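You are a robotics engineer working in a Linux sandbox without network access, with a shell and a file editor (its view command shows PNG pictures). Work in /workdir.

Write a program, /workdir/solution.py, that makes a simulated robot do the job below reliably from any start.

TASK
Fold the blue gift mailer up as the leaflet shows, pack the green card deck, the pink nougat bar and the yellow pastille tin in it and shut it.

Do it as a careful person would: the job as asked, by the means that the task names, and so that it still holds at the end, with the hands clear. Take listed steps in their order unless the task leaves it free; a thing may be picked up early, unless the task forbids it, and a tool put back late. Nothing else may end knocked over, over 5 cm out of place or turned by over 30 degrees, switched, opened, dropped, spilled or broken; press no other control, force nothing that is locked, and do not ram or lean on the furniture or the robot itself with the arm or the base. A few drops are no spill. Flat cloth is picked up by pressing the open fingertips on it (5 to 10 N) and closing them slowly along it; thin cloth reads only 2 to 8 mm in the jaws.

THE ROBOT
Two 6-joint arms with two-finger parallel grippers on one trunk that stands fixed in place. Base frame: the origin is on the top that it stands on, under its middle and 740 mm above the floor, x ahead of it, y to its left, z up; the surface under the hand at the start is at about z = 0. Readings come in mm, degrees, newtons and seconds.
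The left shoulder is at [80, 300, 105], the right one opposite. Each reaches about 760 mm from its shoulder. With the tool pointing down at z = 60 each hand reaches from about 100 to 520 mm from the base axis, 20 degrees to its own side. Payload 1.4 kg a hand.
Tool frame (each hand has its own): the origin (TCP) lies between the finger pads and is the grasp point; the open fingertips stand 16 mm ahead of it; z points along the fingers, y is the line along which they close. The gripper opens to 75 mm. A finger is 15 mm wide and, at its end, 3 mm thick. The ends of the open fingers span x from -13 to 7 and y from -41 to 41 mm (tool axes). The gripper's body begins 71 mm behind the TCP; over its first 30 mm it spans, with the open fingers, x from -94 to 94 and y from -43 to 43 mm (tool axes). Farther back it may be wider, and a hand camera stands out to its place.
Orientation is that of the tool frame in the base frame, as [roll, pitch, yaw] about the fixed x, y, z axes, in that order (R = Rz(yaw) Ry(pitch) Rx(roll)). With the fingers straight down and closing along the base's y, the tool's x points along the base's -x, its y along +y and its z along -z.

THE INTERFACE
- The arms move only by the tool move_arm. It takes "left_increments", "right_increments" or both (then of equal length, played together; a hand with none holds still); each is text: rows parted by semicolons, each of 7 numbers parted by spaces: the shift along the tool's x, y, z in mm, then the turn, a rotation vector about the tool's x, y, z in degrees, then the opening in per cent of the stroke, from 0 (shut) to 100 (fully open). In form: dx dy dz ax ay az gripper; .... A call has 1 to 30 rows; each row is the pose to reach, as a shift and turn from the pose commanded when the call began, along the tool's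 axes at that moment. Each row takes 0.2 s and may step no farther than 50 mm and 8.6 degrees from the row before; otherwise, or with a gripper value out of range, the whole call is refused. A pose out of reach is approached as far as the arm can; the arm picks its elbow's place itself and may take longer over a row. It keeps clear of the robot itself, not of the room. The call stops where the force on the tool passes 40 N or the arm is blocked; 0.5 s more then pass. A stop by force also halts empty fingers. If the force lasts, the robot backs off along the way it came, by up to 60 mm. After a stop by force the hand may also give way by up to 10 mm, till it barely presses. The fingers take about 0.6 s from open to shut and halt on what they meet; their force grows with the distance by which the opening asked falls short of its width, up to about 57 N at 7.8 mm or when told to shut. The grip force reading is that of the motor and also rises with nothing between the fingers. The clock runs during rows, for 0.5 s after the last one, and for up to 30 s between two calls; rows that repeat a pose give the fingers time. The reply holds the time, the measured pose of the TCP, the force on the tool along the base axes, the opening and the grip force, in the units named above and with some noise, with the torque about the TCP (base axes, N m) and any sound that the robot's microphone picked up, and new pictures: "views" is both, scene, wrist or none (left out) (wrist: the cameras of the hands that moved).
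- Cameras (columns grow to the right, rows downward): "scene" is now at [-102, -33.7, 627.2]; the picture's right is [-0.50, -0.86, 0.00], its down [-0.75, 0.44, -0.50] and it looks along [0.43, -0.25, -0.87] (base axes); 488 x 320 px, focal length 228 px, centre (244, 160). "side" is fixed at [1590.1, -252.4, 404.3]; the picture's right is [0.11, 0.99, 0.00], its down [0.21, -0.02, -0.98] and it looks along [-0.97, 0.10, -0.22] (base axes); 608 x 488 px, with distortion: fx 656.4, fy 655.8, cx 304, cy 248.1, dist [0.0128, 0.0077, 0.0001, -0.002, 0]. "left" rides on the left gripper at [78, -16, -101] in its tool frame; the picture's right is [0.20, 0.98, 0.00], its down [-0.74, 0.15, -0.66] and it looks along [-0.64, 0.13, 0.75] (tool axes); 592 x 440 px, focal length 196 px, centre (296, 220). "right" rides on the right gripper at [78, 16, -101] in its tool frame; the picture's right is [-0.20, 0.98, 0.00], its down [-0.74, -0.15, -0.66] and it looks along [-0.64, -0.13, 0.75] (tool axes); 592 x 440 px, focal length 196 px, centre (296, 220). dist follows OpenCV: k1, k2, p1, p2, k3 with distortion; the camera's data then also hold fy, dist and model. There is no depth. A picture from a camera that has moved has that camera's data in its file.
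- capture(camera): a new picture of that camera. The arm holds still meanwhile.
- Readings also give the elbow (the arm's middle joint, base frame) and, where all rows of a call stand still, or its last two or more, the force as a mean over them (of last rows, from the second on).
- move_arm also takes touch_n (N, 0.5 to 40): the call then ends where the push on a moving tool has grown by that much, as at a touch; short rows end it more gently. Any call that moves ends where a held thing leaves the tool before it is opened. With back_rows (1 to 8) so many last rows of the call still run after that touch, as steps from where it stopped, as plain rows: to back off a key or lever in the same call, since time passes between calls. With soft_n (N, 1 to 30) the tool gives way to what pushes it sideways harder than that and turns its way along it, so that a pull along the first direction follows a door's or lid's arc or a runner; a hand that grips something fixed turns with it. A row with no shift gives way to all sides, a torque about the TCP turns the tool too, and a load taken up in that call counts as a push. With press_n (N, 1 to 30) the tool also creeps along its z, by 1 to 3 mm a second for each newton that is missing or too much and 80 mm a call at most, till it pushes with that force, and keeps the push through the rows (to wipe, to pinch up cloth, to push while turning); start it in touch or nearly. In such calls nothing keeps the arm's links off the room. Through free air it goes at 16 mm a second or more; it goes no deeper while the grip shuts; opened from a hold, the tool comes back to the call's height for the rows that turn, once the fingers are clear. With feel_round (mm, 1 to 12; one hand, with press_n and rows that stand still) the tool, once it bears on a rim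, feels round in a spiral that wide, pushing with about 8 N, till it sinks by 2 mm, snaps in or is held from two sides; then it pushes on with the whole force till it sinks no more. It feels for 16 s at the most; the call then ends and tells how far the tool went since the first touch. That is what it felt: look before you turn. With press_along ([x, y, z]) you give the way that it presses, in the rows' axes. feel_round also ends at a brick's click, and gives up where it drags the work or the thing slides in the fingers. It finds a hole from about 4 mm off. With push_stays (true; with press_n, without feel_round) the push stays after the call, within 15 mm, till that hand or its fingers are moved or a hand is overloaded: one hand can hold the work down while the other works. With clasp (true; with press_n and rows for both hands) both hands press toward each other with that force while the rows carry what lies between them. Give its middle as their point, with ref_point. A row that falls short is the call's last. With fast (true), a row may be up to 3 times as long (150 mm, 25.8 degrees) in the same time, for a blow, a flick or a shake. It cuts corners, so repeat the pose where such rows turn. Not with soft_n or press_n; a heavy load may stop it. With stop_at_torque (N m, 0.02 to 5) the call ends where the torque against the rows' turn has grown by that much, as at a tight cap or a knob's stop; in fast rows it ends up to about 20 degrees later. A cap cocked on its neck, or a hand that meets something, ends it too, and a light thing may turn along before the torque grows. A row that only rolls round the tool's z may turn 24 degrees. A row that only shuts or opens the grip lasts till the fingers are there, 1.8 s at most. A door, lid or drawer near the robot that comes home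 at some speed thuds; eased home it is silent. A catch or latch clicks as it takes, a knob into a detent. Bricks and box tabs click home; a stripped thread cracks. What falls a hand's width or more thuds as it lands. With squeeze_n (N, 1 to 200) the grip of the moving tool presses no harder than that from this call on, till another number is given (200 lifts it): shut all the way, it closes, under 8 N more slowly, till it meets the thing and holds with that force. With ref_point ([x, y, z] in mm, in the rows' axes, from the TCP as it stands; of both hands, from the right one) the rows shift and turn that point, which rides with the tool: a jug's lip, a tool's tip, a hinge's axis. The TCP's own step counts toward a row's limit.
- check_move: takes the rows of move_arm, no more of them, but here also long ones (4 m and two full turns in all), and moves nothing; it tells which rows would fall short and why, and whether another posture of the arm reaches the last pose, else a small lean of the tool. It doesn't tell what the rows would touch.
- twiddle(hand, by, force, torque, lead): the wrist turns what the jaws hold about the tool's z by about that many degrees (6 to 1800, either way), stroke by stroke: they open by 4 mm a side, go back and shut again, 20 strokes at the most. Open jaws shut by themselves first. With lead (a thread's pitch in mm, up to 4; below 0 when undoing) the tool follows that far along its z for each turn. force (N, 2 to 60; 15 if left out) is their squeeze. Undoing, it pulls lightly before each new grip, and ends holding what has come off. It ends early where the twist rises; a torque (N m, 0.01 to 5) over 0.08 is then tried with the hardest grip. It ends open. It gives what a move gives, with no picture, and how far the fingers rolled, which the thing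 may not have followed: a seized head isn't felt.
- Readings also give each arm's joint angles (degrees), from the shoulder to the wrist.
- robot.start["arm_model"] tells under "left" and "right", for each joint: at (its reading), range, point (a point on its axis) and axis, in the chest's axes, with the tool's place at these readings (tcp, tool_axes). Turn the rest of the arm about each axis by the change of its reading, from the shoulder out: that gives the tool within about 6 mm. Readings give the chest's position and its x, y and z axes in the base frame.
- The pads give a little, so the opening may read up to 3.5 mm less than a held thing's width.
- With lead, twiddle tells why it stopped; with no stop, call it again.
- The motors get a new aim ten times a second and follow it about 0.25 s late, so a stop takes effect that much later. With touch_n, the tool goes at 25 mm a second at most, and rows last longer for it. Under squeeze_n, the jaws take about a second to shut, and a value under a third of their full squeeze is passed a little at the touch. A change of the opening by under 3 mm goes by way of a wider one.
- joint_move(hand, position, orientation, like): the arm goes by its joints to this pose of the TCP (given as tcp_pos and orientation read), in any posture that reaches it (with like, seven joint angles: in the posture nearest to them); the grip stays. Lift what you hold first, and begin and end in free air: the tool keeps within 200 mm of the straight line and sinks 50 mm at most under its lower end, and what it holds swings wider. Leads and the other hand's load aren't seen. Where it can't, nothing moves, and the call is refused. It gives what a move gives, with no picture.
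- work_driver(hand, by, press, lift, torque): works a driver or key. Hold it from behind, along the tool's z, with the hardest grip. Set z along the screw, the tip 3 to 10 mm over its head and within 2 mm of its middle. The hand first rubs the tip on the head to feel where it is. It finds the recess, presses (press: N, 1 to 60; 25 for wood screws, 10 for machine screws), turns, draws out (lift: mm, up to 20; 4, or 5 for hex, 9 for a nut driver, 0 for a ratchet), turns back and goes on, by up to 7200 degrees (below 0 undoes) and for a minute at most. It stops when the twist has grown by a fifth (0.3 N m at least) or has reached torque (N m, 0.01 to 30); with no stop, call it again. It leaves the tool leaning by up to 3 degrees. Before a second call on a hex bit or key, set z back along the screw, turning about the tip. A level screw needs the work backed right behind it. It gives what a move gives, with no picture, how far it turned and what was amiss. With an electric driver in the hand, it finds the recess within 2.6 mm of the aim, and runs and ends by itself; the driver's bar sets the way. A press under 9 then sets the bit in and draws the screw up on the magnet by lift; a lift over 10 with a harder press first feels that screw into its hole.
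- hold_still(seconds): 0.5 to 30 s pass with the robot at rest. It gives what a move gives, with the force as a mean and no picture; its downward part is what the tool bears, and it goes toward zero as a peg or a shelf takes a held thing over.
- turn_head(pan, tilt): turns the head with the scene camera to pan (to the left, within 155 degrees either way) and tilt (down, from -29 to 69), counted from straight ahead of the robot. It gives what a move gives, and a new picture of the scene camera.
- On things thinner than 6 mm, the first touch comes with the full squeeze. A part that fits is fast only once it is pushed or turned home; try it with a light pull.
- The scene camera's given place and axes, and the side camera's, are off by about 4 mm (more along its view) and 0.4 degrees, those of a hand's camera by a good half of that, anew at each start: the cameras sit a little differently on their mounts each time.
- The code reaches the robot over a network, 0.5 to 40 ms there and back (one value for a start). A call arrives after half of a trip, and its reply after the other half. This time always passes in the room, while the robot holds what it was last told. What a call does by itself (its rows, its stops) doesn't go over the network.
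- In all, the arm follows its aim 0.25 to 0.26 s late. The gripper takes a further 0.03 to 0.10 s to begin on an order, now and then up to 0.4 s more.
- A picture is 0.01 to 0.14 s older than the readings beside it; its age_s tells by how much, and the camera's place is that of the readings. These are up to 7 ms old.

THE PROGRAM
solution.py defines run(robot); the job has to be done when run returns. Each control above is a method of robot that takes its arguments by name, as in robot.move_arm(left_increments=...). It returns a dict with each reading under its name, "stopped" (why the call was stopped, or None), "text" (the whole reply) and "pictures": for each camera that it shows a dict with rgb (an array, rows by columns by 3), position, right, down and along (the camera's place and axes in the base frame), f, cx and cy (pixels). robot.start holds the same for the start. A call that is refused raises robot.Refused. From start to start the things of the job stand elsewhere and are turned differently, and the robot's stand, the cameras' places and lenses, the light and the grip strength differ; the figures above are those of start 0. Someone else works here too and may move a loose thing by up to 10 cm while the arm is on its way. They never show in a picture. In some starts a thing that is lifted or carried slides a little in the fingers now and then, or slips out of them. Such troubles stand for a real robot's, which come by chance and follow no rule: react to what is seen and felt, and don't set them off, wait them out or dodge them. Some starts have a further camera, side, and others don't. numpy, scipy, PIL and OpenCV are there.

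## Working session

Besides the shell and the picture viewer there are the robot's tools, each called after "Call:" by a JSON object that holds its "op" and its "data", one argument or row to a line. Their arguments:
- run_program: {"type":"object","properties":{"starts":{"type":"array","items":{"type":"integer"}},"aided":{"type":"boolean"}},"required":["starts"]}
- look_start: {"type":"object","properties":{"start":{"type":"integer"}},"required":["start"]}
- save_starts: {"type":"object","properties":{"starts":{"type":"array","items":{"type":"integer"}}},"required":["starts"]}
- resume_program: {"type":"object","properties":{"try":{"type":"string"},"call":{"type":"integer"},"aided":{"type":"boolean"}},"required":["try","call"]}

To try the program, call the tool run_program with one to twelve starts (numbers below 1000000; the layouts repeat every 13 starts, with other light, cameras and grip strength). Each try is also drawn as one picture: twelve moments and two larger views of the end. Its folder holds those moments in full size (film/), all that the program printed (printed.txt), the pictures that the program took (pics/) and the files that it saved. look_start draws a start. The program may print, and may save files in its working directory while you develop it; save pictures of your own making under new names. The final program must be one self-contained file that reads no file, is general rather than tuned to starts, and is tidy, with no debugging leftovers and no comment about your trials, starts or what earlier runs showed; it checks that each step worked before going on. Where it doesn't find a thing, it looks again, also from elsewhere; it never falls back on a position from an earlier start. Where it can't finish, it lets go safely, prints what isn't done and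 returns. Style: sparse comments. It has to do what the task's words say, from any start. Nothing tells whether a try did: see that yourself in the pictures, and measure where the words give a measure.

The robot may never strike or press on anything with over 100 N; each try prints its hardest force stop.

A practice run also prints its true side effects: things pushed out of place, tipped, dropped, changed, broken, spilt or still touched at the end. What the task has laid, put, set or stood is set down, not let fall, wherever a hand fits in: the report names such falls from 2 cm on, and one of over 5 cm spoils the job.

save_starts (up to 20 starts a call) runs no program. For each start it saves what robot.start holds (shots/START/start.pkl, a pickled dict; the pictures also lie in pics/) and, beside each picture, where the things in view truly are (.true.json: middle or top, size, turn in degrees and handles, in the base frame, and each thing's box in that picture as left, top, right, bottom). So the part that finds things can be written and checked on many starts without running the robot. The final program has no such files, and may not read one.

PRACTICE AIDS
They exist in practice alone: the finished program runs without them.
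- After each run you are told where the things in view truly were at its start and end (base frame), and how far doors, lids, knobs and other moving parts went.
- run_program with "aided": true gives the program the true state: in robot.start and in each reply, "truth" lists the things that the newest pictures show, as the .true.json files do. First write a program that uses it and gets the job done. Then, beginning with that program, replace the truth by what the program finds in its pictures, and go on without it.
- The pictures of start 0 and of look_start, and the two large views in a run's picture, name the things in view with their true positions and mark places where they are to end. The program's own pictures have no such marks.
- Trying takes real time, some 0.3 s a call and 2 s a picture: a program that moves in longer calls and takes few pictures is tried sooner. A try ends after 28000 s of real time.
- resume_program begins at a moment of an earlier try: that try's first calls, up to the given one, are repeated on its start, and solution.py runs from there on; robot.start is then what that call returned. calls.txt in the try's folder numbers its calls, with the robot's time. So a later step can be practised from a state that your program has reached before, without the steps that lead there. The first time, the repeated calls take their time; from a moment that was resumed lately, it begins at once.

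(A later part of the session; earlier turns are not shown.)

Call:
{"op": "run_program", "data": {
  "starts": [90,91,92,93,94,95,101,102,106,108,114,115],
  "aided": true
}}

```text
start 90: the program ran to its end; ended at 912 s after 450 calls; force stops 0; side effects: none; picture: runs/086_start90/film.png
truly, at the start (base frame, mm): blue gift mailer middle [407.0, -212.0, 2.0], turned 111.0 degrees; green card deck middle [445.0, -538.0, 8.0], turned -100.0 degrees; blue gift mailer inside top [403.0, -213.0, 3.0], turned 111.0 degrees; pink nougat bar middle [96.0, -104.0, 8.0], turned -167.0 degrees; yellow pastille tin middle [235.0, 76.0, 8.0], turned 101.0 degrees; blue gift mailer left back ear middle [365.0, -350.0, 2.0], turned to 0.0 degrees (shut 90.0, open 0.0); blue gift mailer left outer wall middle [454.0, -333.0, 2.0], turned to -0.0 degrees (shut 90.0, open 0.0); blue gift mailer back wall middle [322.0, -245.0, 2.0], turned to -0.0 degrees (shut 90.0, open 0.0); blue gift mailer left wall top middle [468.0, -370.0, 2.0], turned to 0.0 degrees (shut 90.0, open 0.0); blue gift mailer left front ear middle [531.0, -286.0, 2.0], turned to -0.0 degrees (shut 90.0, open 0.0); blue gift mailer left inner wall middle [482.0, -407.0, 2.0], turned to 0.0 degrees (shut 90.0, open 0.0); blue gift mailer left lid wing middle [279.0, -378.0, 2.0], turned to 0.0 degrees (shut 90.0, open 0.0); blue gift mailer front wall middle [491.0, -179.0, 2.0], turned to -0.0 degrees (shut 90.0, open 0.0); blue gift mailer lid middle [239.0, -277.0, 2.0], turned to -0.0 degrees (shut 90.0, open 0.0); blue gift mailer right back ear middle [282.0, -138.0, 2.0], turned to 0.0 degrees (shut 90.0, open 0.0); blue gift mailer right outer wall middle [360.0, -91.0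, 2.0], turned to -0.0 degrees (shut 90.0, open 0.0)
truly, at the end (base frame, mm): blue gift mailer middle [254.0, -11.0, 2.0], turned -101.0 degrees; green card deck middle [256.0, -10.0, 11.0], turned -101.0 degrees; blue gift mailer inside top [258.0, -12.0, 3.0], turned -101.0 degrees; pink nougat bar middle [257.0, -9.0, 27.0], turned 79.0 degrees; yellow pastille tin middle [257.0, -14.0, 43.0], turned 79.0 degrees; blue gift mailer right wall top middle [238.0, -99.0, 75.0], turned to 85.5 degrees (shut 90.0, open 0.0); blue gift mailer right back ear middle [268.0, -105.0, 38.0], turned to 89.5 degrees (shut 90.0, open 0.0); blue gift mailer right outer wall middle [237.0, -103.0, 38.0], turned to 89.6 degrees (shut 90.0, open 0.0); blue gift mailer right inner wall middle [238.0, -96.0, 39.0], turned to 94.0 degrees (shut 90.0, open 0.0); blue gift mailer right lid wing middle [244.0, -93.0, 46.0], turned to 89.2 degrees (shut 90.0, open 0.0); blue gift mailer left wall top middle [271.0, 78.0, 75.0], turned to 90.5 degrees (shut 90.0, open 0.0); blue gift mailer right front ear middle [204.0, -93.0, 39.0], turned to 89.4 degrees (shut 90.0, open 0.0); blue gift mailer left front ear middle [238.0, 84.0, 39.0], turned to 89.4 degrees (shut 90.0, open 0.0); blue gift mailer left outer wall middle [272.0, 81.0, 38.0], turned to 89.6 degrees (shut 90.0, open 0.0); blue gift mailer left inner wall middle [271.0, 74.0, 39.0], turned to 88.9 degrees (shut 90.0, open 0.0); blue gift mailer left lid wing middle [275.0, 69.0, 46.0], turned to 89.2 degrees (shut 90.0, open 0.0)
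truly, parts that move: blue gift mailer left back ear turns from 90 (shut) to 0 (open) degrees: 0 at the start, 0 to 158 on the way, 89.5 at the end; blue gift mailer left outer wall turns from 90 (shut) to 0 (open) degrees: -0 at the start, -0 to 90.4 on the way, 89.6 at the end; blue gift mailer back wall turns from 90 (shut) to 0 (open) degrees: -0 at the start, -0.2 to 116.4 on the way, 87.8 at the end; blue gift mailer left wall top turns from 90 (shut) to 0 (open) degrees: 0 at the start, -0.1 to 98.3 on the way, 90.5 at the end; blue gift mailer left front ear turns from 90 (shut) to 0 (open) degrees: -0 at the start, -0.8 to 164.8 on the way, 89.4 at the end; blue gift mailer left inner wall turns from 90 (shut) to 0 (open) degrees: 0 at the start, 0 to 110.1 on the way, 88.9 at the end; blue gift mailer left lid wing turns from 90 (shut) to 0 (open) degrees: 0 at the start, -0.4 to 122.2 on the way, 89.2 at the end; blue gift mailer front wall turns from 90 (shut) to 0 (open) degrees: -0 at the start, -0 to 134.7 on the way, 83.8 at the end

start 91: the program ran to its end; ended at 909 s after 450 calls; force stops 0; side effects: none; picture: runs/086_start91/film.png
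truly, at the start (base frame, mm): blue gift mailer middle [360.0, -104.0, 2.0], turned 152.0 degrees; green card deck middle [375.0, -514.0, 8.0], turned 117.0 degrees; blue gift mailer inside top [358.0, -108.0, 3.0], turned 152.0 degrees; pink nougat bar middle [83.0, -114.0, 8.0], turned 102.0 degrees; yellow pastille tin middle [129.0, 108.0, 8.0], turned 101.0 degrees; blue gift mailer left lid wing middle [371.0, -314.0, 2.0], turned to 0.0 degrees (shut 90.0, open 0.0); blue gift mailer left back ear middle [418.0, -237.0, 2.0], turned to 0.0 degrees (shut 90.0, open 0.0); blue gift mailer lid middle [275.0, -262.0, 2.0], turned to -0.0 degrees (shut 90.0, open 0.0); blue gift mailer back wall middle [317.0, -184.0, 2.0], turned to -0.0 degrees (shut 90.0, open 0.0); blue gift mailer left outer wall middle [475.0, -166.0, 2.0], turned to -0.0 degrees (shut 90.0, open 0.0); blue gift mailer left wall top middle [510.0, -185.0, 2.0], turned to 0.0 degrees (shut 90.0, open 0.0); blue gift mailer tuck flap middle [235.0, -337.0, 2.0], turned to -0.0 degrees (shut 90.0, open 0.0); blue gift mailer left inner wall middle [544.0, -204.0, 2.0], turned to 0.0 degrees (shut 90.0, open 0.0); blue gift mailer right lid wing middle [179.0, -210.0, 2.0], turned to 0.0 degrees (shut 90.0, open 0.0); blue gift mailer left front ear middle [503.0, -80.0, 2.0], turned to -0.0 degrees (shut 90.0, open 0.0); blue gift mailer right back ear middle [218.0, -129.0, 2.0], turned to 0.0 degrees (shut 90.0, open 0.0)
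truly, at the end (base frame, mm): blue gift mailer middle [260.0, -8.0, 2.0], turned -87.0 degrees; green card deck middle [263.0, -8.0, 11.0], turned -87.0 degrees; blue gift mailer inside top [264.0, -8.0, 3.0], turned -87.0 degrees; pink nougat bar middle [264.0, -27.0, 27.0], turned -86.0 degrees; yellow pastille tin middle [264.0, -12.0, 43.0], turned 93.0 degrees; blue gift mailer right wall top middle [264.0, -98.0, 75.0], turned to 89.2 degrees (shut 90.0, open 0.0); blue gift mailer right outer wall middle [264.0, -102.0, 38.0], turned to 89.6 degrees (shut 90.0, open 0.0); blue gift mailer right front ear middle [231.0, -100.0, 39.0], turned to 89.5 degrees (shut 90.0, open 0.0); blue gift mailer right inner wall middle [264.0, -94.0, 39.0], turned to 90.2 degrees (shut 90.0, open 0.0); blue gift mailer right lid wing middle [266.0, -90.0, 48.0], turned to 89.1 degrees (shut 90.0, open 0.0); blue gift mailer right back ear middle [294.0, -97.0, 37.0], turned to 89.5 degrees (shut 90.0, open 0.0); blue gift mailer left wall top middle [255.0, 82.0, 75.0], turned to 84.9 degrees (shut 90.0, open 0.0); blue gift mailer left outer wall middle [255.0, 85.0, 38.0], turned to 89.6 degrees (shut 90.0, open 0.0); blue gift mailer left back ear middle [285.0, 83.0, 37.0], turned to 89.5 degrees (shut 90.0, open 0.0); blue gift mailer left front ear middle [222.0, 80.0, 39.0], turned to 89.5 degrees (shut 90.0, open 0.0); blue gift mailer left inner wall middle [255.0, 78.0, 39.0], turned to 94.5 degrees (shut 90.0, open 0.0)
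truly, parts that move: blue gift mailer left lid wing turns from 90 (shut) to 0 (open) degrees: 0 at the start, -1.4 to 114.1 on the way, 89.2 at the end; blue gift mailer left back ear turns from 90 (shut) to 0 (open) degrees: 0 at the start, 0 to 156.5 on the way, 89.5 at the end; blue gift mailer lid turns from 90 (shut) to 0 (open) degrees: -0 at the start, -1.5 to 89.2 on the way, 89.2 at the end; blue gift mailer back wall turns from 90 (shut) to 0 (open) degrees: -0 at the start, -0 to 126.6 on the way, 90 at the end; blue gift mailer left outer wall turns from 90 (shut) to 0 (open) degrees: -0 at the start, -0 to 90.5 on the way, 89.6 at the end; blue gift mailer left wall top turns from 90 (shut) to 0 (open) degrees: 0 at the start, -0.1 to 98.2 on the way, 84.9 at the end; blue gift mailer tuck flap turns from 90 (shut) to 0 (open) degrees: -0 at the start, -0 to 102.8 on the way, 89.8 at the end; blue gift mailer left inner wall turns from 90 (shut) to 0 (open) degrees: 0 at the start, -0.1 to 110.4 on the way, 94.5 at the end

start 92: the program ran to its end; ended at 788 s after 335 calls; force stops 0; side effects: none; picture: runs/086_start92/film.png
truly, at the start (base frame, mm): blue gift mailer middle [204.0, 161.0, 2.0], turned -116.0 degrees; green card deck middle [165.0, 418.0, 8.0], turned -43.0 degrees; blue gift mailer inside top [207.0, 160.0, 3.0], turned -116.0 degrees; pink nougat bar middle [259.0, -103.0, 8.0], turned 157.0 degrees; yellow pastille tin middle [199.0, -248.0, 8.0], turned -22.0 degrees; mailer leaflet middle [438.0, -273.0, 133.0], turned -89.0 degrees; blue gift mailer left back ear middle [334.0, 224.0, 2.0], turned to 0.0 degrees (shut 90.0, open 0.0); blue gift mailer left inner wall middle [296.0, 349.0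, 2.0], turned to 0.0 degrees (shut 90.0, open 0.0); blue gift mailer left lid wing middle [412.0, 180.0, 2.0], turned to 0.0 degrees (shut 90.0, open 0.0); blue gift mailer left wall top middle [279.0, 314.0, 2.0], turned to 0.0 degrees (shut 90.0, open 0.0); blue gift mailer left outer wall middle [261.0, 278.0, 2.0], turned to -0.0 degrees (shut 90.0, open 0.0); blue gift mailer back wall middle [285.0, 121.0, 2.0], turned to -0.0 degrees (shut 90.0, open 0.0); blue gift mailer lid middle [365.0, 82.0, 2.0], turned to -0.0 degrees (shut 90.0, open 0.0); blue gift mailer left front ear middle [174.0, 303.0, 2.0], turned to -0.0 degrees (shut 90.0, open 0.0); blue gift mailer tuck flap middle [441.0, 44.0, 2.0], turned to -0.0 degrees (shut 90.0, open 0.0); blue gift mailer right lid wing middle [316.0, -16.0, 2.0], turned to 0.0 degrees (shut 90.0, open 0.0)
truly, at the end (base frame, mm): blue gift mailer middle [279.0, 90.0, 2.0], turned -99.0 degrees; green card deck middle [191.0, 468.0, 8.0], turned -150.0 degrees; blue gift mailer inside top [283.0, 89.0, 3.0], turned -99.0 degrees; pink nougat bar middle [237.0, -337.0, 8.0], turned 23.0 degrees; yellow pastille tin middle [217.0, -431.0, 8.0], turned 0.0 degrees; blue gift mailer left inner wall middle [313.0, 296.0, 2.0], turned to 0.0 degrees (shut 90.0, open 0.0); blue gift mailer left wall top middle [307.0, 257.0, 2.0], turned to -0.1 degrees (shut 90.0, open 0.0); mailer leaflet middle [438.0, -273.0, 133.0], turned -89.0 degrees; blue gift mailer left front ear middle [255.0, 189.0, 41.0], turned to 78.8 degrees (shut 90.0, open 0.0); blue gift mailer left outer wall middle [300.0, 218.0, 2.0], turned to 0.2 degrees (shut 90.0, open 0.0); blue gift mailer left back ear middle [343.0, 170.0, 44.0], turned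 to 90.0 degrees (shut 90.0, open 0.0); blue gift mailer left lid wing middle [408.0, 179.0, 112.0], turned to 1.1 degrees (shut 90.0, open 0.0); blue gift mailer right inner wall middle [248.0, -106.0, 51.0], turned to 0.3 degrees (shut 90.0, open 0.0); blue gift mailer front wall middle [217.0, 100.0, 37.0], turned to 75.6 degrees (shut 90.0, open 0.0); blue gift mailer right wall top middle [253.0, -71.0, 34.0], turned to -0.1 degrees (shut 90.0, open 0.0); blue gift mailer back wall middle [350.0, 78.0, 34.0], turned to 61.8 degrees (shut 90.0, open 0.0)
truly, parts that move: blue gift mailer left back ear turns from 90 (shut) to 0 (open) degrees: 0 at the start, 0 to 157.6 on the way, 90 at the end; blue gift mailer left inner wall turns from 90 (shut) to 0 (open) degrees: 0 at the start, 0 to 0.2 on the way, 0 at the end; blue gift mailer left lid wing turns from 90 (shut) to 0 (open) degrees: 0 at the start, 0 to 1.4 on the way, 1.1 at the end; blue gift mailer left wall top turns from 90 (shut) to 0 (open) degrees: 0 at the start, -0.1 to 0 on the way, -0.1 at the end; blue gift mailer left outer wall turns from 90 (shut) to 0 (open) degrees: -0 at the start, -0 to 1.3 on the way, 0.2 at the end; blue gift mailer back wall turns from 90 (shut) to 0 (open) degrees: -0 at the start, -0 to 119.6 on the way, 61.8 at the end; blue gift mailer lid turns from 90 (shut) to 0 (open) degrees: -0 at the start, -0.6 to 8.9 on the way, 0.3 at the end; blue gift mailer left front ear turns from 90 (shut) to 0 (open) degrees: -0 at the start, -0 to 168.5 on the way, 78.8 at the end
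failed

start 93: the program ran to its end; ended at 1054 s after 481 calls; force stops 0; side effects: none; picture: runs/086_start93/film.png
truly, at the start (base frame, mm): blue gift mailer middle [138.0, 109.0, 2.0], turned -103.0 degrees; green card deck middle [327.0, 320.0, 8.0], turned 88.0 degrees; blue gift mailer inside top [142.0, 108.0, 3.0], turned -103.0 degrees; pink nougat bar middle [215.0, -153.0, 8.0], turned -93.0 degrees; yellow pastille tin middle [241.0, -318.0, 8.0], turned -44.0 degrees; mailer leaflet middle [434.0, -320.0, 133.0], turned -90.0 degrees; blue gift mailer left lid wing middle [337.0, 175.0, 2.0], turned to 0.0 degrees (shut 90.0, open 0.0); blue gift mailer left back ear middle [251.0, 200.0, 2.0], turned to 0.0 degrees (shut 90.0, open 0.0); blue gift mailer left inner wall middle [186.0, 313.0, 2.0], turned to 0.0 degrees (shut 90.0, open 0.0); blue gift mailer left wall top middle [177.0, 275.0, 2.0], turned to 0.0 degrees (shut 90.0, open 0.0); blue gift mailer left outer wall middle [168.0, 236.0, 2.0], turned to -0.0 degrees (shut 90.0, open 0.0); blue gift mailer lid middle [313.0, 68.0, 2.0], turned to -0.0 degrees (shut 90.0, open 0.0); blue gift mailer tuck flap middle [396.0, 49.0, 2.0], turned to -0.0 degrees (shut 90.0, open 0.0); blue gift mailer right lid wing middle [287.0, -38.0, 2.0], turned to 0.0 degrees (shut 90.0, open 0.0); blue gift mailer back wall middle [226.0, 89.0, 2.0], turned to -0.0 degrees (shut 90.0, open 0.0); blue gift mailer right back ear middle [199.0, -22.0, 2.0], turned to 0.0 degrees (shut 90.0, open 0.0)
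truly, at the end (base frame, mm): blue gift mailer middle [229.0, -10.0, 2.0], turned -90.0 degrees; green card deck middle [232.0, -9.0, 11.0], turned 90.0 degrees; pink nougat bar middle [234.0, -11.0, 27.0], turned -89.0 degrees; yellow pastille tin middle [232.0, -13.0, 43.0], turned 90.0 degrees; mailer leaflet middle [434.0, -320.0, 133.0], turned -90.0 degrees; blue gift mailer right wall top middle [229.0, -100.0, 75.0], turned to 88.9 degrees (shut 90.0, open 0.0); blue gift mailer right outer wall middle [229.0, -103.0, 38.0], turned to 89.6 degrees (shut 90.0, open 0.0); blue gift mailer right back ear middle [258.0, -100.0, 36.0], turned to 89.5 degrees (shut 90.0, open 0.0); blue gift mailer right inner wall middle [229.0, -96.0, 39.0], turned to 90.6 degrees (shut 90.0, open 0.0); blue gift mailer left wall top middle [228.0, 81.0, 75.0], turned to 88.1 degrees (shut 90.0, open 0.0); oak napkin tray middle [210.0, 685.0, 18.0], turned -90.0 degrees; blue gift mailer left outer wall middle [228.0, 84.0, 38.0], turned to 89.6 degrees (shut 90.0, open 0.0); blue gift mailer left back ear middle [257.0, 81.0, 36.0], turned to 89.5 degrees (shut 90.0, open 0.0); blue gift mailer left front ear middle [195.0, 80.0, 39.0], turned to 89.5 degrees (shut 90.0, open 0.0); blue gift mailer left inner wall middle [228.0, 77.0, 39.0], turned to 91.3 degrees (shut 90.0, open 0.0); blue gift mailer left lid wing middle [230.0, 73.0, 46.0], turned to 89.2 degrees (shut 90.0, open 0.0)
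truly, parts that move: blue gift mailer left lid wing turns from 90 (shut) to 0 (open) degrees: 0 at the start, -0.3 to 127.8 on the way, 89.2 at the end; blue gift mailer left back ear turns from 90 (shut) to 0 (open) degrees: 0 at the start, 0 to 155.9 on the way, 89.5 at the end; blue gift mailer left inner wall turns from 90 (shut) to 0 (open) degrees: 0 at the start, 0 to 109.3 on the way, 91.3 at the end; blue gift mailer left wall top turns from 90 (shut) to 0 (open) degrees: 0 at the start, -0.1 to 96.6 on the way, 88.1 at the end; blue gift mailer left outer wall turns from 90 (shut) to 0 (open) degrees: -0 at the start, -0 to 90.3 on the way, 89.6 at the end; blue gift mailer lid turns from 90 (shut) to 0 (open) degrees: -0 at the start, -0.6 to 90.2 on the way, 90.2 at the end; blue gift mailer tuck flap turns from 90 (shut) to 0 (open) degrees: -0 at the start, -0 to 104.1 on the way, 89.2 at the end; blue gift mailer right lid wing turns from 90 (shut) to 0 (open) degrees: 0 at the start, 0 to 92.8 on the way, 89.2 at the end

start 94: the program ran to its end; ended at 986 s after 448 calls; force stops 1, the hardest at 40 N; side effects: none; picture: runs/086_start94/film.png
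truly, at the start (base frame, mm): blue gift mailer middle [184.0, 52.0, 2.0], turned -112.0 degrees; green card deck middle [422.0, 190.0, 8.0], turned 55.0 degrees; blue gift mailer inside top [188.0, 50.0, 3.0], turned -112.0 degrees; pink nougat bar middle [229.0, -412.0, 8.0], turned 85.0 degrees; yellow pastille tin middle [254.0, -214.0, 8.0], turned 125.0 degrees; mailer leaflet middle [428.0, -342.0, 133.0], turned -94.0 degrees; blue gift mailer left inner wall middle [262.0, 246.0, 2.0], turned to 0.0 degrees (shut 90.0, open 0.0); blue gift mailer left wall top middle [248.0, 209.0, 2.0], turned to 0.0 degrees (shut 90.0, open 0.0); blue gift mailer right lid wing middle [309.0, -116.0, 2.0], turned to 0.0 degrees (shut 90.0, open 0.0); blue gift mailer left back ear middle [309.0, 124.0, 2.0], turned to 0.0 degrees (shut 90.0, open 0.0); blue gift mailer left outer wall middle [233.0, 172.0, 2.0], turned to -0.0 degrees (shut 90.0, open 0.0); blue gift mailer left lid wing middle [391.0, 86.0, 2.0], turned to 0.0 degrees (shut 90.0, open 0.0); blue gift mailer right back ear middle [224.0, -87.0, 2.0], turned to 0.0 degrees (shut 90.0, open 0.0); blue gift mailer right inner wall middle [106.0, -142.0, 2.0], turned to 0.0 degrees (shut 90.0, open 0.0); blue gift mailer right wall top middle [121.0, -106.0, 2.0], turned to 0.0 degrees (shut 90.0, open 0.0); blue gift mailer left front ear middle [144.0, 191.0, 2.0], turned to -0.0 degrees (shut 90.0, open 0.0)
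truly, at the end (base frame, mm): blue gift mailer middle [243.0, -3.0, 2.0], turned -92.0 degrees; green card deck middle [248.0, -3.0, 11.0], turned -94.0 degrees; blue gift mailer inside top [246.0, -3.0, 3.0], turned -92.0 degrees; pink nougat bar middle [245.0, 0.0, 27.0], turned 87.0 degrees; yellow pastille tin middle [245.0, -2.0, 43.0], turned 87.0 degrees; mailer leaflet middle [428.0, -342.0, 133.0], turned -94.0 degrees; oak napkin tray middle [210.0, 635.0, 18.0], turned -90.0 degrees; blue gift mailer left wall top middle [246.0, 88.0, 75.0], turned to 89.1 degrees (shut 90.0, open 0.0); blue gift mailer right wall top middle [239.0, -93.0, 75.0], turned to 89.8 degrees (shut 90.0, open 0.0); blue gift mailer left outer wall middle [246.0, 91.0, 38.0], turned to 89.6 degrees (shut 90.0, open 0.0); blue gift mailer left front ear middle [212.0, 89.0, 39.0], turned to 89.4 degrees (shut 90.0, open 0.0); blue gift mailer right outer wall middle [239.0, -96.0, 38.0], turned to 89.6 degrees (shut 90.0, open 0.0); blue gift mailer left inner wall middle [246.0, 84.0, 39.0], turned to 90.3 degrees (shut 90.0, open 0.0); blue gift mailer left back ear middle [275.0, 86.0, 36.0], turned to 89.5 degrees (shut 90.0, open 0.0); blue gift mailer right front ear middle [205.0, -91.0, 39.0], turned to 89.4 degrees (shut 90.0, open 0.0); blue gift mailer right inner wall middle [239.0, -89.0, 39.0], turned to 89.7 degrees (shut 90.0, open 0.0)
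truly, parts that move: blue gift mailer left inner wall turns from 90 (shut) to 0 (open) degrees: 0 at the start, -0.1 to 110.4 on the way, 90.3 at the end; blue gift mailer left wall top turns from 90 (shut) to 0 (open) degrees: 0 at the start, -0.1 to 97.3 on the way, 89.1 at the end; blue gift mailer right lid wing turns from 90 (shut) to 0 (open) degrees: 0 at the start, 0 to 122.1 on the way, 89.2 at the end; blue gift mailer left back ear turns from 90 (shut) to 0 (open) degrees: 0 at the start, 0 to 154.5 on the way, 89.5 at the end; blue gift mailer left outer wall turns from 90 (shut) to 0 (open) degrees: -0 at the start, -0.1 to 90.5 on the way, 89.6 at the end; blue gift mailer left lid wing turns from 90 (shut) to 0 (open) degrees: 0 at the start, -0.5 to 95.1 on the way, 89.1 at the end; blue gift mailer right back ear turns from 90 (shut) to 0 (open) degrees: 0 at the start, 0 to 159.6 on the way, 89.4 at the end; blue gift mailer right inner wall turns from 90 (shut) to 0 (open) degrees: 0 at the start, -0.1 to 109.4 on the way, 89.7 at the end

start 95: the program ran to its end; ended at 929 s after 408 calls; force stops 1, the hardest at 43 N; side effects: none; picture: runs/086_start95/film.png
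truly, at the start (base frame, mm): blue gift mailer middle [137.0, 129.0, 2.0], turned -70.0 degrees; green card deck middle [243.0, 428.0, 8.0], turned -38.0 degrees; blue gift mailer inside top [141.0, 131.0, 3.0], turned -70.0 degrees; pink nougat bar middle [67.0, -133.0, 8.0], turned -150.0 degrees; yellow pastille tin middle [231.0, -175.0, 8.0], turned -99.0 degrees; blue gift mailer tuck flap middle [386.0, 219.0, 2.0], turned to -0.0 degrees (shut 90.0, open 0.0); blue gift mailer left lid wing middle [268.0, 293.0, 2.0], turned to 0.0 degrees (shut 90.0, open 0.0); blue gift mailer lid middle [306.0, 190.0, 2.0], turned to -0.0 degrees (shut 90.0, open 0.0); mailer leaflet middle [390.0, -204.0, 133.0], turned -89.0 degrees; blue gift mailer right lid wing middle [342.0, 88.0, 2.0], turned to 0.0 degrees (shut 90.0, open 0.0); blue gift mailer left back ear middle [182.0, 267.0, 2.0], turned to 0.0 degrees (shut 90.0, open 0.0); blue gift mailer back wall middle [222.0, 160.0, 2.0], turned to -0.0 degrees (shut 90.0, open 0.0); blue gift mailer right back ear middle [259.0, 52.0, 2.0], turned to 0.0 degrees (shut 90.0, open 0.0); blue gift mailer left outer wall middle [93.0, 252.0, 2.0], turned to -0.0 degrees (shut 90.0, open 0.0); blue gift mailer right inner wall middle [208.0, -67.0, 2.0], turned to 0.0 degrees (shut 90.0, open 0.0); blue gift mailer left inner wall middle [66.0, 326.0, 2.0], turned to 0.0 degrees (shut 90.0, open 0.0)
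truly, at the end (base frame, mm): blue gift mailer middle [256.0, 133.0, 2.0], turned -94.0 degrees; green card deck middle [-18.0, 488.0, 8.0], turned -180.0 degrees; blue gift mailer inside top [260.0, 133.0, 3.0], turned -94.0 degrees; pink nougat bar middle [-20.0, -112.0, 8.0], turned 0.0 degrees; yellow pastille tin middle [221.0, -390.0, 8.0], turned 89.0 degrees; blue gift mailer left inner wall middle [270.0, 342.0, 2.0], turned to -0.0 degrees (shut 90.0, open 0.0); mailer leaflet middle [389.0, -309.0, 133.0], turned -87.0 degrees; blue gift mailer left wall top middle [267.0, 302.0, 2.0], turned to 0.1 degrees (shut 90.0, open 0.0); blue gift mailer left front ear middle [222.0, 229.0, 42.0], turned to 81.4 degrees (shut 90.0, open 0.0); blue gift mailer left outer wall middle [264.0, 263.0, 2.0], turned to 0.0 degrees (shut 90.0, open 0.0); blue gift mailer left lid wing middle [373.0, 234.0, 113.0], turned to 0.3 degrees (shut 90.0, open 0.0); blue gift mailer left back ear middle [310.0, 223.0, 44.0], turned to 81.1 degrees (shut 90.0, open 0.0); blue gift mailer front wall middle [192.0, 137.0, 37.0], turned to 75.0 degrees (shut 90.0, open 0.0); blue gift mailer lid middle [366.0, 125.0, 113.0], turned to -0.8 degrees (shut 90.0, open 0.0); blue gift mailer back wall middle [326.0, 128.0, 34.0], turned to 63.4 degrees (shut 90.0, open 0.0); blue gift mailer tuck flap middle [405.0, 123.0, 189.0], turned to 0.7 degrees (shut 90.0, open 0.0)
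truly, parts that move: blue gift mailer tuck flap turns from 90 (shut) to 0 (open) degrees: -0 at the start, -0 to 2.7 on the way, 0.7 at the end; blue gift mailer left lid wing turns from 90 (shut) to 0 (open) degrees: 0 at the start, 0 to 2.3 on the way, 0.3 at the end; blue gift mailer lid turns from 90 (shut) to 0 (open) degrees: -0 at the start, -2.1 to 9.5 on the way, -0.8 at the end; blue gift mailer right lid wing turns from 90 (shut) to 0 (open) degrees: 0 at the start, -1.5 to 1.1 on the way, -1.3 at the end; blue gift mailer left back ear turns from 90 (shut) to 0 (open) degrees: 0 at the start, 0 to 154.2 on the way, 81.1 at the end; blue gift mailer back wall turns from 90 (shut) to 0 (open) degrees: -0 at the start, -0.1 to 125.8 on the way, 63.4 at the end; blue gift mailer right back ear turns from 90 (shut) to 0 (open) degrees: 0 at the start, 0 to 156 on the way, 85.5 at the end; blue gift mailer left outer wall turns from 90 (shut) to 0 (open) degrees: -0 at the start, -1 to 0.9 on the way, 0 at the end
failed

start 101: the program ran to its end; ended at 1052 s after 488 calls; force stops 0; side effects: none; picture: runs/086_start101/film.png
truly, at the start (base frame, mm): blue gift mailer middle [131.0, 122.0, 2.0], turned -79.0 degrees; green card deck middle [292.0, 404.0, 8.0], turned -122.0 degrees; blue gift mailer inside top [135.0, 123.0, 3.0], turned -79.0 degrees; pink nougat bar middle [246.0, -290.0, 8.0], turned 50.0 degrees; yellow pastille tin middle [66.0, -162.0, 8.0], turned -97.0 degrees; mailer leaflet middle [432.0, -257.0, 133.0], turned -88.0 degrees; blue gift mailer left lid wing middle [286.0, 263.0, 2.0], turned to 0.0 degrees (shut 90.0, open 0.0); blue gift mailer tuck flap middle [390.0, 172.0, 2.0], turned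 to -0.0 degrees (shut 90.0, open 0.0); blue gift mailer lid middle [307.0, 156.0, 2.0], turned to -0.0 degrees (shut 90.0, open 0.0); blue gift mailer left back ear middle [197.0, 251.0, 2.0], turned to 0.0 degrees (shut 90.0, open 0.0); blue gift mailer back wall middle [220.0, 139.0, 2.0], turned to -0.0 degrees (shut 90.0, open 0.0); blue gift mailer right inner wall middle [170.0, -83.0, 2.0], turned to 0.0 degrees (shut 90.0, open 0.0); blue gift mailer right lid wing middle [327.0, 48.0, 2.0], turned to 0.0 degrees (shut 90.0, open 0.0); blue gift mailer right wall top middle [163.0, -45.0, 2.0], turned to 0.0 degrees (shut 90.0, open 0.0); blue gift mailer left outer wall middle [106.0, 250.0, 2.0], turned to -0.0 degrees (shut 90.0, open 0.0); blue gift mailer left wall top middle [99.0, 289.0, 2.0], turned to 0.0 degrees (shut 90.0, open 0.0)
truly, at the end (base frame, mm): blue gift mailer middle [240.0, -15.0, 2.0], turned -93.0 degrees; green card deck middle [244.0, -31.0, 11.0], turned 88.0 degrees; blue gift mailer inside top [244.0, -16.0, 3.0], turned -93.0 degrees; pink nougat bar middle [242.0, -18.0, 27.0], turned 86.0 degrees; yellow pastille tin middle [39.0, -217.0, 8.0], turned -128.0 degrees; mailer leaflet middle [432.0, -257.0, 133.0], turned -88.0 degrees; blue gift mailer right lid wing middle [302.0, -128.0, 125.0], turned to 0.3 degrees (shut 90.0, open 0.0); blue gift mailer right wall top middle [235.0, -106.0, 75.0], turned to 90.0 degrees (shut 90.0, open 0.0); blue gift mailer right outer wall middle [235.0, -109.0, 38.0], turned to 89.6 degrees (shut 90.0, open 0.0); blue gift mailer left lid wing middle [316.0, 89.0, 125.0], turned to -1.4 degrees (shut 90.0, open 0.0); blue gift mailer right back ear middle [269.0, -107.0, 39.0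], turned to 89.4 degrees (shut 90.0, open 0.0); blue gift mailer right inner wall middle [235.0, -102.0, 39.0], turned to 89.4 degrees (shut 90.0, open 0.0); blue gift mailer right front ear middle [201.0, -103.0, 39.0], turned to 89.4 degrees (shut 90.0, open 0.0); blue gift mailer left wall top middle [246.0, 75.0, 75.0], turned to 89.9 degrees (shut 90.0, open 0.0); blue gift mailer left outer wall middle [246.0, 78.0, 38.0], turned to 89.6 degrees (shut 90.0, open 0.0); blue gift mailer left front ear middle [212.0, 77.0, 39.0], turned to 89.4 degrees (shut 90.0, open 0.0)
truly, parts that move: blue gift mailer left lid wing turns from 90 (shut) to 0 (open) degrees: 0 at the start, -1.4 to 1.4 on the way, -1.4 at the end; blue gift mailer tuck flap turns from 90 (shut) to 0 (open) degrees: -0 at the start, -0 to 3 on the way, 0.9 at the end; blue gift mailer lid turns from 90 (shut) to 0 (open) degrees: -0 at the start, -1.1 to 9.1 on the way, -0.8 at the end; blue gift mailer left back ear turns from 90 (shut) to 0 (open) degrees: 0 at the start, 0 to 155.7 on the way, 89.4 at the end; blue gift mailer back wall turns from 90 (shut) to 0 (open) degrees: -0 at the start, -0 to 127.7 on the way, 83.5 at the end; blue gift mailer right inner wall turns from 90 (shut) to 0 (open) degrees: 0 at the start, 0 to 108 on the way, 89.4 at the end; blue gift mailer right lid wing turns from 90 (shut) to 0 (open) degrees: 0 at the start, 0 to 0.4 on the way, 0.3 at the end; blue gift mailer right wall top turns from 90 (shut) to 0 (open) degrees: 0 at the start, -0.3 to 99.5 on the way, 90 at the end
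failed

start 102: the program ran to its end; ended at 1169 s after 522 calls; force stops 0; side effects: none; picture: runs/086_start102/film.png
truly, at the start (base frame, mm): blue gift mailer middle [185.0, 198.0, 2.0], turned -91.0 degrees; green card deck middle [435.0, 529.0, 8.0], turned 139.0 degrees; blue gift mailer inside top [189.0, 198.0, 3.0], turned -91.0 degrees; pink nougat bar middle [271.0, -62.0, 8.0], turned -112.0 degrees; yellow pastille tin middle [122.0, -116.0, 8.0], turned 124.0 degrees; blue gift mailer left lid wing middle [367.0, 303.0, 2.0], turned to 0.0 degrees (shut 90.0, open 0.0); blue gift mailer lid middle [365.0, 194.0, 2.0], turned to -0.0 degrees (shut 90.0, open 0.0); mailer leaflet middle [428.0, -171.0, 133.0], turned -91.0 degrees; blue gift mailer tuck flap middle [450.0, 192.0, 2.0], turned to -0.0 degrees (shut 90.0, open 0.0); blue gift mailer left back ear middle [277.0, 310.0, 2.0], turned to 0.0 degrees (shut 90.0, open 0.0); blue gift mailer back wall middle [276.0, 196.0, 2.0], turned to -0.0 degrees (shut 90.0, open 0.0); blue gift mailer left outer wall middle [188.0, 328.0, 2.0], turned to -0.0 degrees (shut 90.0, open 0.0); blue gift mailer right lid wing middle [362.0, 85.0, 2.0], turned to 0.0 degrees (shut 90.0, open 0.0); blue gift mailer left wall top middle [189.0, 368.0, 2.0], turned to 0.0 degrees (shut 90.0, open 0.0); blue gift mailer left inner wall middle [190.0, 407.0, 2.0], turned to 0.0 degrees (shut 90.0, open 0.0); blue gift mailer right back ear middle [272.0, 82.0, 2.0], turned to 0.0 degrees (shut 90.0, open 0.0)
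truly, at the end (base frame, mm): blue gift mailer middle [224.0, 24.0, 2.0], turned -86.0 degrees; green card deck middle [228.0, 24.0, 11.0], turned -86.0 degrees; pink nougat bar middle [230.0, 28.0, 27.0], turned -86.0 degrees; yellow pastille tin middle [227.0, 25.0, 43.0], turned 94.0 degrees; mailer leaflet middle [428.0, -171.0, 133.0], turned -91.0 degrees; blue gift mailer left wall top middle [219.0, 114.0, 75.0], turned to 83.9 degrees (shut 90.0, open 0.0); blue gift mailer left outer wall middle [218.0, 117.0, 38.0], turned to 89.7 degrees (shut 90.0, open 0.0); blue gift mailer left back ear middle [248.0, 116.0, 36.0], turned to 89.5 degrees (shut 90.0, open 0.0); blue gift mailer left inner wall middle [219.0, 110.0, 39.0], turned to 95.5 degrees (shut 90.0, open 0.0); blue gift mailer left lid wing middle [220.0, 106.0, 48.0], turned to 89.2 degrees (shut 90.0, open 0.0); blue gift mailer left front ear middle [185.0, 112.0, 39.0], turned to 89.5 degrees (shut 90.0, open 0.0); blue gift mailer right wall top middle [230.0, -66.0, 75.0], turned to 89.2 degrees (shut 90.0, open 0.0); blue gift mailer right outer wall middle [230.0, -69.0, 38.0], turned to 89.6 degrees (shut 90.0, open 0.0); blue gift mailer right front ear middle [197.0, -68.0, 39.0], turned to 89.4 degrees (shut 90.0, open 0.0); blue gift mailer right back ear middle [259.0, -64.0, 36.0], turned to 89.5 degrees (shut 90.0, open 0.0); blue gift mailer right inner wall middle [230.0, -62.0, 39.0], turned to 90.3 degrees (shut 90.0, open 0.0)
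truly, parts that move: blue gift mailer left lid wing turns from 90 (shut) to 0 (open) degrees: 0 at the start, -1.2 to 107.4 on the way, 89.2 at the end; blue gift mailer lid turns from 90 (shut) to 0 (open) degrees: -0 at the start, -1.5 to 88.1 on the way, 88.1 at the end; blue gift mailer tuck flap turns from 90 (shut) to 0 (open) degrees: -0 at the start, -0 to 103.1 on the way, 90.9 at the end; blue gift mailer left back ear turns from 90 (shut) to 0 (open) degrees: 0 at the start, -0.5 to 156.1 on the way, 89.5 at the end; blue gift mailer back wall turns from 90 (shut) to 0 (open) degrees: -0 at the start, -0 to 134.7 on the way, 91 at the end; blue gift mailer left outer wall turns from 90 (shut) to 0 (open) degrees: -0 at the start, -0 to 90.5 on the way, 89.7 at the end; blue gift mailer right lid wing turns from 90 (shut) to 0 (open) degrees: 0 at the start, -0.1 to 109.8 on the way, 89.1 at the end; blue gift mailer left wall top turns from 90 (shut) to 0 (open) degrees: 0 at the start, -0.2 to 97.7 on the way, 83.9 at the end

start 106: the program ran to its end; ended at 1130 s after 485 calls; force stops 1, the hardest at 40 N; side effects: none; picture: runs/086_start106/film.png
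truly, at the start (base frame, mm): blue gift mailer middle [138.0, 109.0, 2.0], turned -103.0 degrees; green card deck middle [327.0, 320.0, 8.0], turned 88.0 degrees; blue gift mailer inside top [142.0, 108.0, 3.0], turned -103.0 degrees; pink nougat bar middle [215.0, -153.0, 8.0], turned -93.0 degrees; yellow pastille tin middle [241.0, -318.0, 8.0], turned -44.0 degrees; mailer leaflet middle [434.0, -320.0, 133.0], turned -90.0 degrees; blue gift mailer left lid wing middle [337.0, 175.0, 2.0], turned to 0.0 degrees (shut 90.0, open 0.0); blue gift mailer left back ear middle [251.0, 200.0, 2.0], turned to 0.0 degrees (shut 90.0, open 0.0); blue gift mailer left inner wall middle [186.0, 313.0, 2.0], turned to 0.0 degrees (shut 90.0, open 0.0); blue gift mailer left wall top middle [177.0, 275.0, 2.0], turned to 0.0 degrees (shut 90.0, open 0.0); blue gift mailer left outer wall middle [168.0, 236.0, 2.0], turned to -0.0 degrees (shut 90.0, open 0.0); blue gift mailer lid middle [313.0, 68.0, 2.0], turned to -0.0 degrees (shut 90.0, open 0.0); blue gift mailer tuck flap middle [396.0, 49.0, 2.0], turned to -0.0 degrees (shut 90.0, open 0.0); blue gift mailer right lid wing middle [287.0, -38.0, 2.0], turned to 0.0 degrees (shut 90.0, open 0.0); blue gift mailer back wall middle [226.0, 89.0, 2.0], turned to -0.0 degrees (shut 90.0, open 0.0); blue gift mailer right back ear middle [199.0, -22.0, 2.0], turned to 0.0 degrees (shut 90.0, open 0.0)
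truly, at the end (base frame, mm): blue gift mailer middle [236.0, -10.0, 2.0], turned -86.0 degrees; green card deck middle [239.0, -12.0, 11.0], turned -86.0 degrees; pink nougat bar middle [239.0, -9.0, 27.0], turned -86.0 degrees; yellow pastille tin middle [240.0, -10.0, 43.0], turned 93.0 degrees; mailer leaflet middle [437.0, -325.0, 133.0], turned -91.0 degrees; blue gift mailer right wall top middle [243.0, -99.0, 75.0], turned to 87.4 degrees (shut 90.0, open 0.0); blue gift mailer right outer wall middle [243.0, -103.0, 38.0], turned to 89.6 degrees (shut 90.0, open 0.0); blue gift mailer right inner wall middle [243.0, -96.0, 39.0], turned to 92.0 degrees (shut 90.0, open 0.0); blue gift mailer right back ear middle [272.0, -97.0, 36.0], turned to 89.5 degrees (shut 90.0, open 0.0); blue gift mailer right lid wing middle [244.0, -92.0, 46.0], turned to 89.2 degrees (shut 90.0, open 0.0); blue gift mailer left wall top middle [229.0, 80.0, 75.0], turned to 87.9 degrees (shut 90.0, open 0.0); oak napkin tray middle [210.0, 685.0, 18.0], turned -90.0 degrees; blue gift mailer left outer wall middle [229.0, 84.0, 38.0], turned to 89.6 degrees (shut 90.0, open 0.0); blue gift mailer left back ear middle [258.0, 83.0, 36.0], turned to 89.5 degrees (shut 90.0, open 0.0); blue gift mailer left inner wall middle [230.0, 77.0, 39.0], turned to 91.5 degrees (shut 90.0, open 0.0); blue gift mailer left front ear middle [196.0, 78.0, 39.0], turned to 89.5 degrees (shut 90.0, open 0.0)
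truly, parts that move: blue gift mailer left lid wing turns from 90 (shut) to 0 (open) degrees: 0 at the start, -0.4 to 116.5 on the way, 89.2 at the end; blue gift mailer left back ear turns from 90 (shut) to 0 (open) degrees: 0 at the start, 0 to 153.4 on the way, 89.5 at the end; blue gift mailer left inner wall turns from 90 (shut) to 0 (open) degrees: 0 at the start, 0 to 110.9 on the way, 91.5 at the end; blue gift mailer left wall top turns from 90 (shut) to 0 (open) degrees: 0 at the start, -0.1 to 90.3 on the way, 87.9 at the end; blue gift mailer left outer wall turns from 90 (shut) to 0 (open) degrees: -0 at the start, -0 to 91 on the way, 89.6 at the end; blue gift mailer lid turns from 90 (shut) to 0 (open) degrees: -0 at the start, -0.9 to 90.8 on the way, 90.8 at the end; blue gift mailer tuck flap turns from 90 (shut) to 0 (open) degrees: -0 at the start, -0 to 103.3 on the way, 88.7 at the end; blue gift mailer right lid wing turns from 90 (shut) to 0 (open) degrees: 0 at the start, 0 to 104.1 on the way, 89.2 at the end

start 108: the program ran to its end; ended at 1220 s after 509 calls; force stops 0; side effects: none; picture: runs/086_start108/film.png
truly, at the start (base frame, mm): blue gift mailer middle [137.0, 129.0, 2.0], turned -70.0 degrees; green card deck middle [243.0, 428.0, 8.0], turned -38.0 degrees; blue gift mailer inside top [141.0, 131.0, 3.0], turned -70.0 degrees; pink nougat bar middle [67.0, -133.0, 8.0], turned -150.0 degrees; yellow pastille tin middle [231.0, -175.0, 8.0], turned -99.0 degrees; blue gift mailer tuck flap middle [386.0, 219.0, 2.0], turned to -0.0 degrees (shut 90.0, open 0.0); blue gift mailer left lid wing middle [268.0, 293.0, 2.0], turned to 0.0 degrees (shut 90.0, open 0.0); blue gift mailer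 lid middle [306.0, 190.0, 2.0], turned to -0.0 degrees (shut 90.0, open 0.0); mailer leaflet middle [390.0, -204.0, 133.0], turned -89.0 degrees; blue gift mailer right lid wing middle [342.0, 88.0, 2.0], turned to 0.0 degrees (shut 90.0, open 0.0); blue gift mailer left back ear middle [182.0, 267.0, 2.0], turned to 0.0 degrees (shut 90.0, open 0.0); blue gift mailer back wall middle [222.0, 160.0, 2.0], turned to -0.0 degrees (shut 90.0, open 0.0); blue gift mailer right back ear middle [259.0, 52.0, 2.0], turned to 0.0 degrees (shut 90.0, open 0.0); blue gift mailer left outer wall middle [93.0, 252.0, 2.0], turned to -0.0 degrees (shut 90.0, open 0.0); blue gift mailer left wall top middle [79.0, 289.0, 2.0], turned to 0.0 degrees (shut 90.0, open 0.0); blue gift mailer right inner wall middle [208.0, -67.0, 2.0], turned to 0.0 degrees (shut 90.0, open 0.0)
truly, at the end (base frame, mm): blue gift mailer middle [218.0, -5.0, 2.0], turned -91.0 degrees; green card deck middle [219.0, 1.0, 11.0], turned 87.0 degrees; blue gift mailer inside top [222.0, -5.0, 3.0], turned -91.0 degrees; pink nougat bar middle [216.0, -4.0, 27.0], turned -94.0 degrees; yellow pastille tin middle [215.0, -2.0, 43.0], turned -94.0 degrees; mailer leaflet middle [391.0, -315.0, 133.0], turned -87.0 degrees; blue gift mailer right wall top middle [216.0, -95.0, 75.0], turned to 80.9 degrees (shut 90.0, open 0.0); blue gift mailer right outer wall middle [216.0, -98.0, 38.0], turned to 89.7 degrees (shut 90.0, open 0.0); blue gift mailer left wall top middle [220.0, 86.0, 75.0], turned to 86.4 degrees (shut 90.0, open 0.0); blue gift mailer right back ear middle [246.0, -95.0, 37.0], turned to 89.5 degrees (shut 90.0, open 0.0); blue gift mailer right inner wall middle [216.0, -91.0, 40.0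], turned to 98.5 degrees (shut 90.0, open 0.0); blue gift mailer right lid wing middle [218.0, -87.0, 47.0], turned to 89.2 degrees (shut 90.0, open 0.0); blue gift mailer right front ear middle [183.0, -94.0, 38.0], turned to 89.5 degrees (shut 90.0, open 0.0); blue gift mailer left outer wall middle [220.0, 89.0, 38.0], turned to 89.6 degrees (shut 90.0, open 0.0); blue gift mailer left back ear middle [250.0, 85.0, 37.0], turned to 89.5 degrees (shut 90.0, open 0.0); blue gift mailer left front ear middle [187.0, 86.0, 38.0], turned to 89.5 degrees (shut 90.0, open 0.0)
truly, parts that move: blue gift mailer tuck flap turns from 90 (shut) to 0 (open) degrees: -0 at the start, -0 to 103.6 on the way, 89 at the end; blue gift mailer left lid wing turns from 90 (shut) to 0 (open) degrees: 0 at the start, -2.4 to 110.8 on the way, 89.2 at the end; blue gift mailer lid turns from 90 (shut) to 0 (open) degrees: -0 at the start, -2.3 to 90.3 on the way, 90.3 at the end; blue gift mailer right lid wing turns from 90 (shut) to 0 (open) degrees: 0 at the start, -1.5 to 104.3 on the way, 89.2 at the end; blue gift mailer left back ear turns from 90 (shut) to 0 (open) degrees: 0 at the start, 0 to 154.3 on the way, 89.5 at the end; blue gift mailer back wall turns from 90 (shut) to 0 (open) degrees: -0 at the start, -0 to 92.5 on the way, 90 at the end; blue gift mailer right back ear turns from 90 (shut) to 0 (open) degrees: 0 at the start, -1.4 to 158.1 on the way, 89.5 at the end; blue gift mailer left outer wall turns from 90 (shut) to 0 (open) degrees: -0 at the start, -0.5 to 90.5 on the way, 89.6 at the end

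start 114: the program ran to its end; ended at 142 s after 62 calls; force stops 0; side effects: none; picture: runs/086_start114/film.png
truly, at the start (base frame, mm): blue gift mailer middle [131.0, 122.0, 2.0], turned -79.0 degrees; green card deck middle [292.0, 404.0, 8.0], turned -122.0 degrees; blue gift mailer inside top [135.0, 123.0, 3.0], turned -79.0 degrees; pink nougat bar middle [246.0, -290.0, 8.0], turned 50.0 degrees; yellow pastille tin middle [66.0, -162.0, 8.0], turned -97.0 degrees; mailer leaflet middle [432.0, -257.0, 133.0], turned -88.0 degrees; blue gift mailer left lid wing middle [286.0, 263.0, 2.0], turned to 0.0 degrees (shut 90.0, open 0.0); blue gift mailer tuck flap middle [390.0, 172.0, 2.0], turned to -0.0 degrees (shut 90.0, open 0.0); blue gift mailer lid middle [307.0, 156.0, 2.0], turned to -0.0 degrees (shut 90.0, open 0.0); blue gift mailer left back ear middle [197.0, 251.0, 2.0], turned to 0.0 degrees (shut 90.0, open 0.0); blue gift mailer back wall middle [220.0, 139.0, 2.0], turned to -0.0 degrees (shut 90.0, open 0.0); blue gift mailer right inner wall middle [170.0, -83.0, 2.0], turned to 0.0 degrees (shut 90.0, open 0.0); blue gift mailer right lid wing middle [327.0, 48.0, 2.0], turned to 0.0 degrees (shut 90.0, open 0.0); blue gift mailer right wall top middle [163.0, -45.0, 2.0], turned to 0.0 degrees (shut 90.0, open 0.0); blue gift mailer left outer wall middle [106.0, 250.0, 2.0], turned to -0.0 degrees (shut 90.0, open 0.0); blue gift mailer left wall top middle [99.0, 289.0, 2.0], turned to 0.0 degrees (shut 90.0, open 0.0)
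truly, at the end (base frame, mm): blue gift mailer middle [131.0, 122.0, 2.0], turned -79.0 degrees; green card deck middle [292.0, 404.0, 8.0], turned -122.0 degrees; blue gift mailer inside top [135.0, 123.0, 3.0], turned -79.0 degrees; pink nougat bar middle [246.0, -290.0, 8.0], turned 50.0 degrees; yellow pastille tin middle [66.0, -162.0, 8.0], turned -97.0 degrees; blue gift mailer left lid wing middle [286.0, 263.0, 2.0], turned to 0.0 degrees (shut 90.0, open 0.0); blue gift mailer left back ear middle [197.0, 251.0, 2.0], turned to 0.0 degrees (shut 90.0, open 0.0); blue gift mailer left inner wall middle [91.0, 327.0, 2.0], turned to 0.0 degrees (shut 90.0, open 0.0); blue gift mailer left wall top middle [99.0, 289.0, 2.0], turned to 0.0 degrees (shut 90.0, open 0.0); mailer leaflet middle [432.0, -257.0, 133.0], turned -88.0 degrees; blue gift mailer left outer wall middle [106.0, 250.0, 2.0], turned to -0.0 degrees (shut 90.0, open 0.0); blue gift mailer lid middle [307.0, 156.0, 2.0], turned to -0.0 degrees (shut 90.0, open 0.0); blue gift mailer back wall middle [220.0, 139.0, 2.0], turned to -0.0 degrees (shut 90.0, open 0.0); blue gift mailer tuck flap middle [390.0, 172.0, 2.0], turned to -0.0 degrees (shut 90.0, open 0.0); blue gift mailer left front ear middle [22.0, 217.0, 2.0], turned to -0.0 degrees (shut 90.0, open 0.0); blue gift mailer right inner wall middle [170.0, -83.0, 2.0], turned to 0.0 degrees (shut 90.0, open 0.0)
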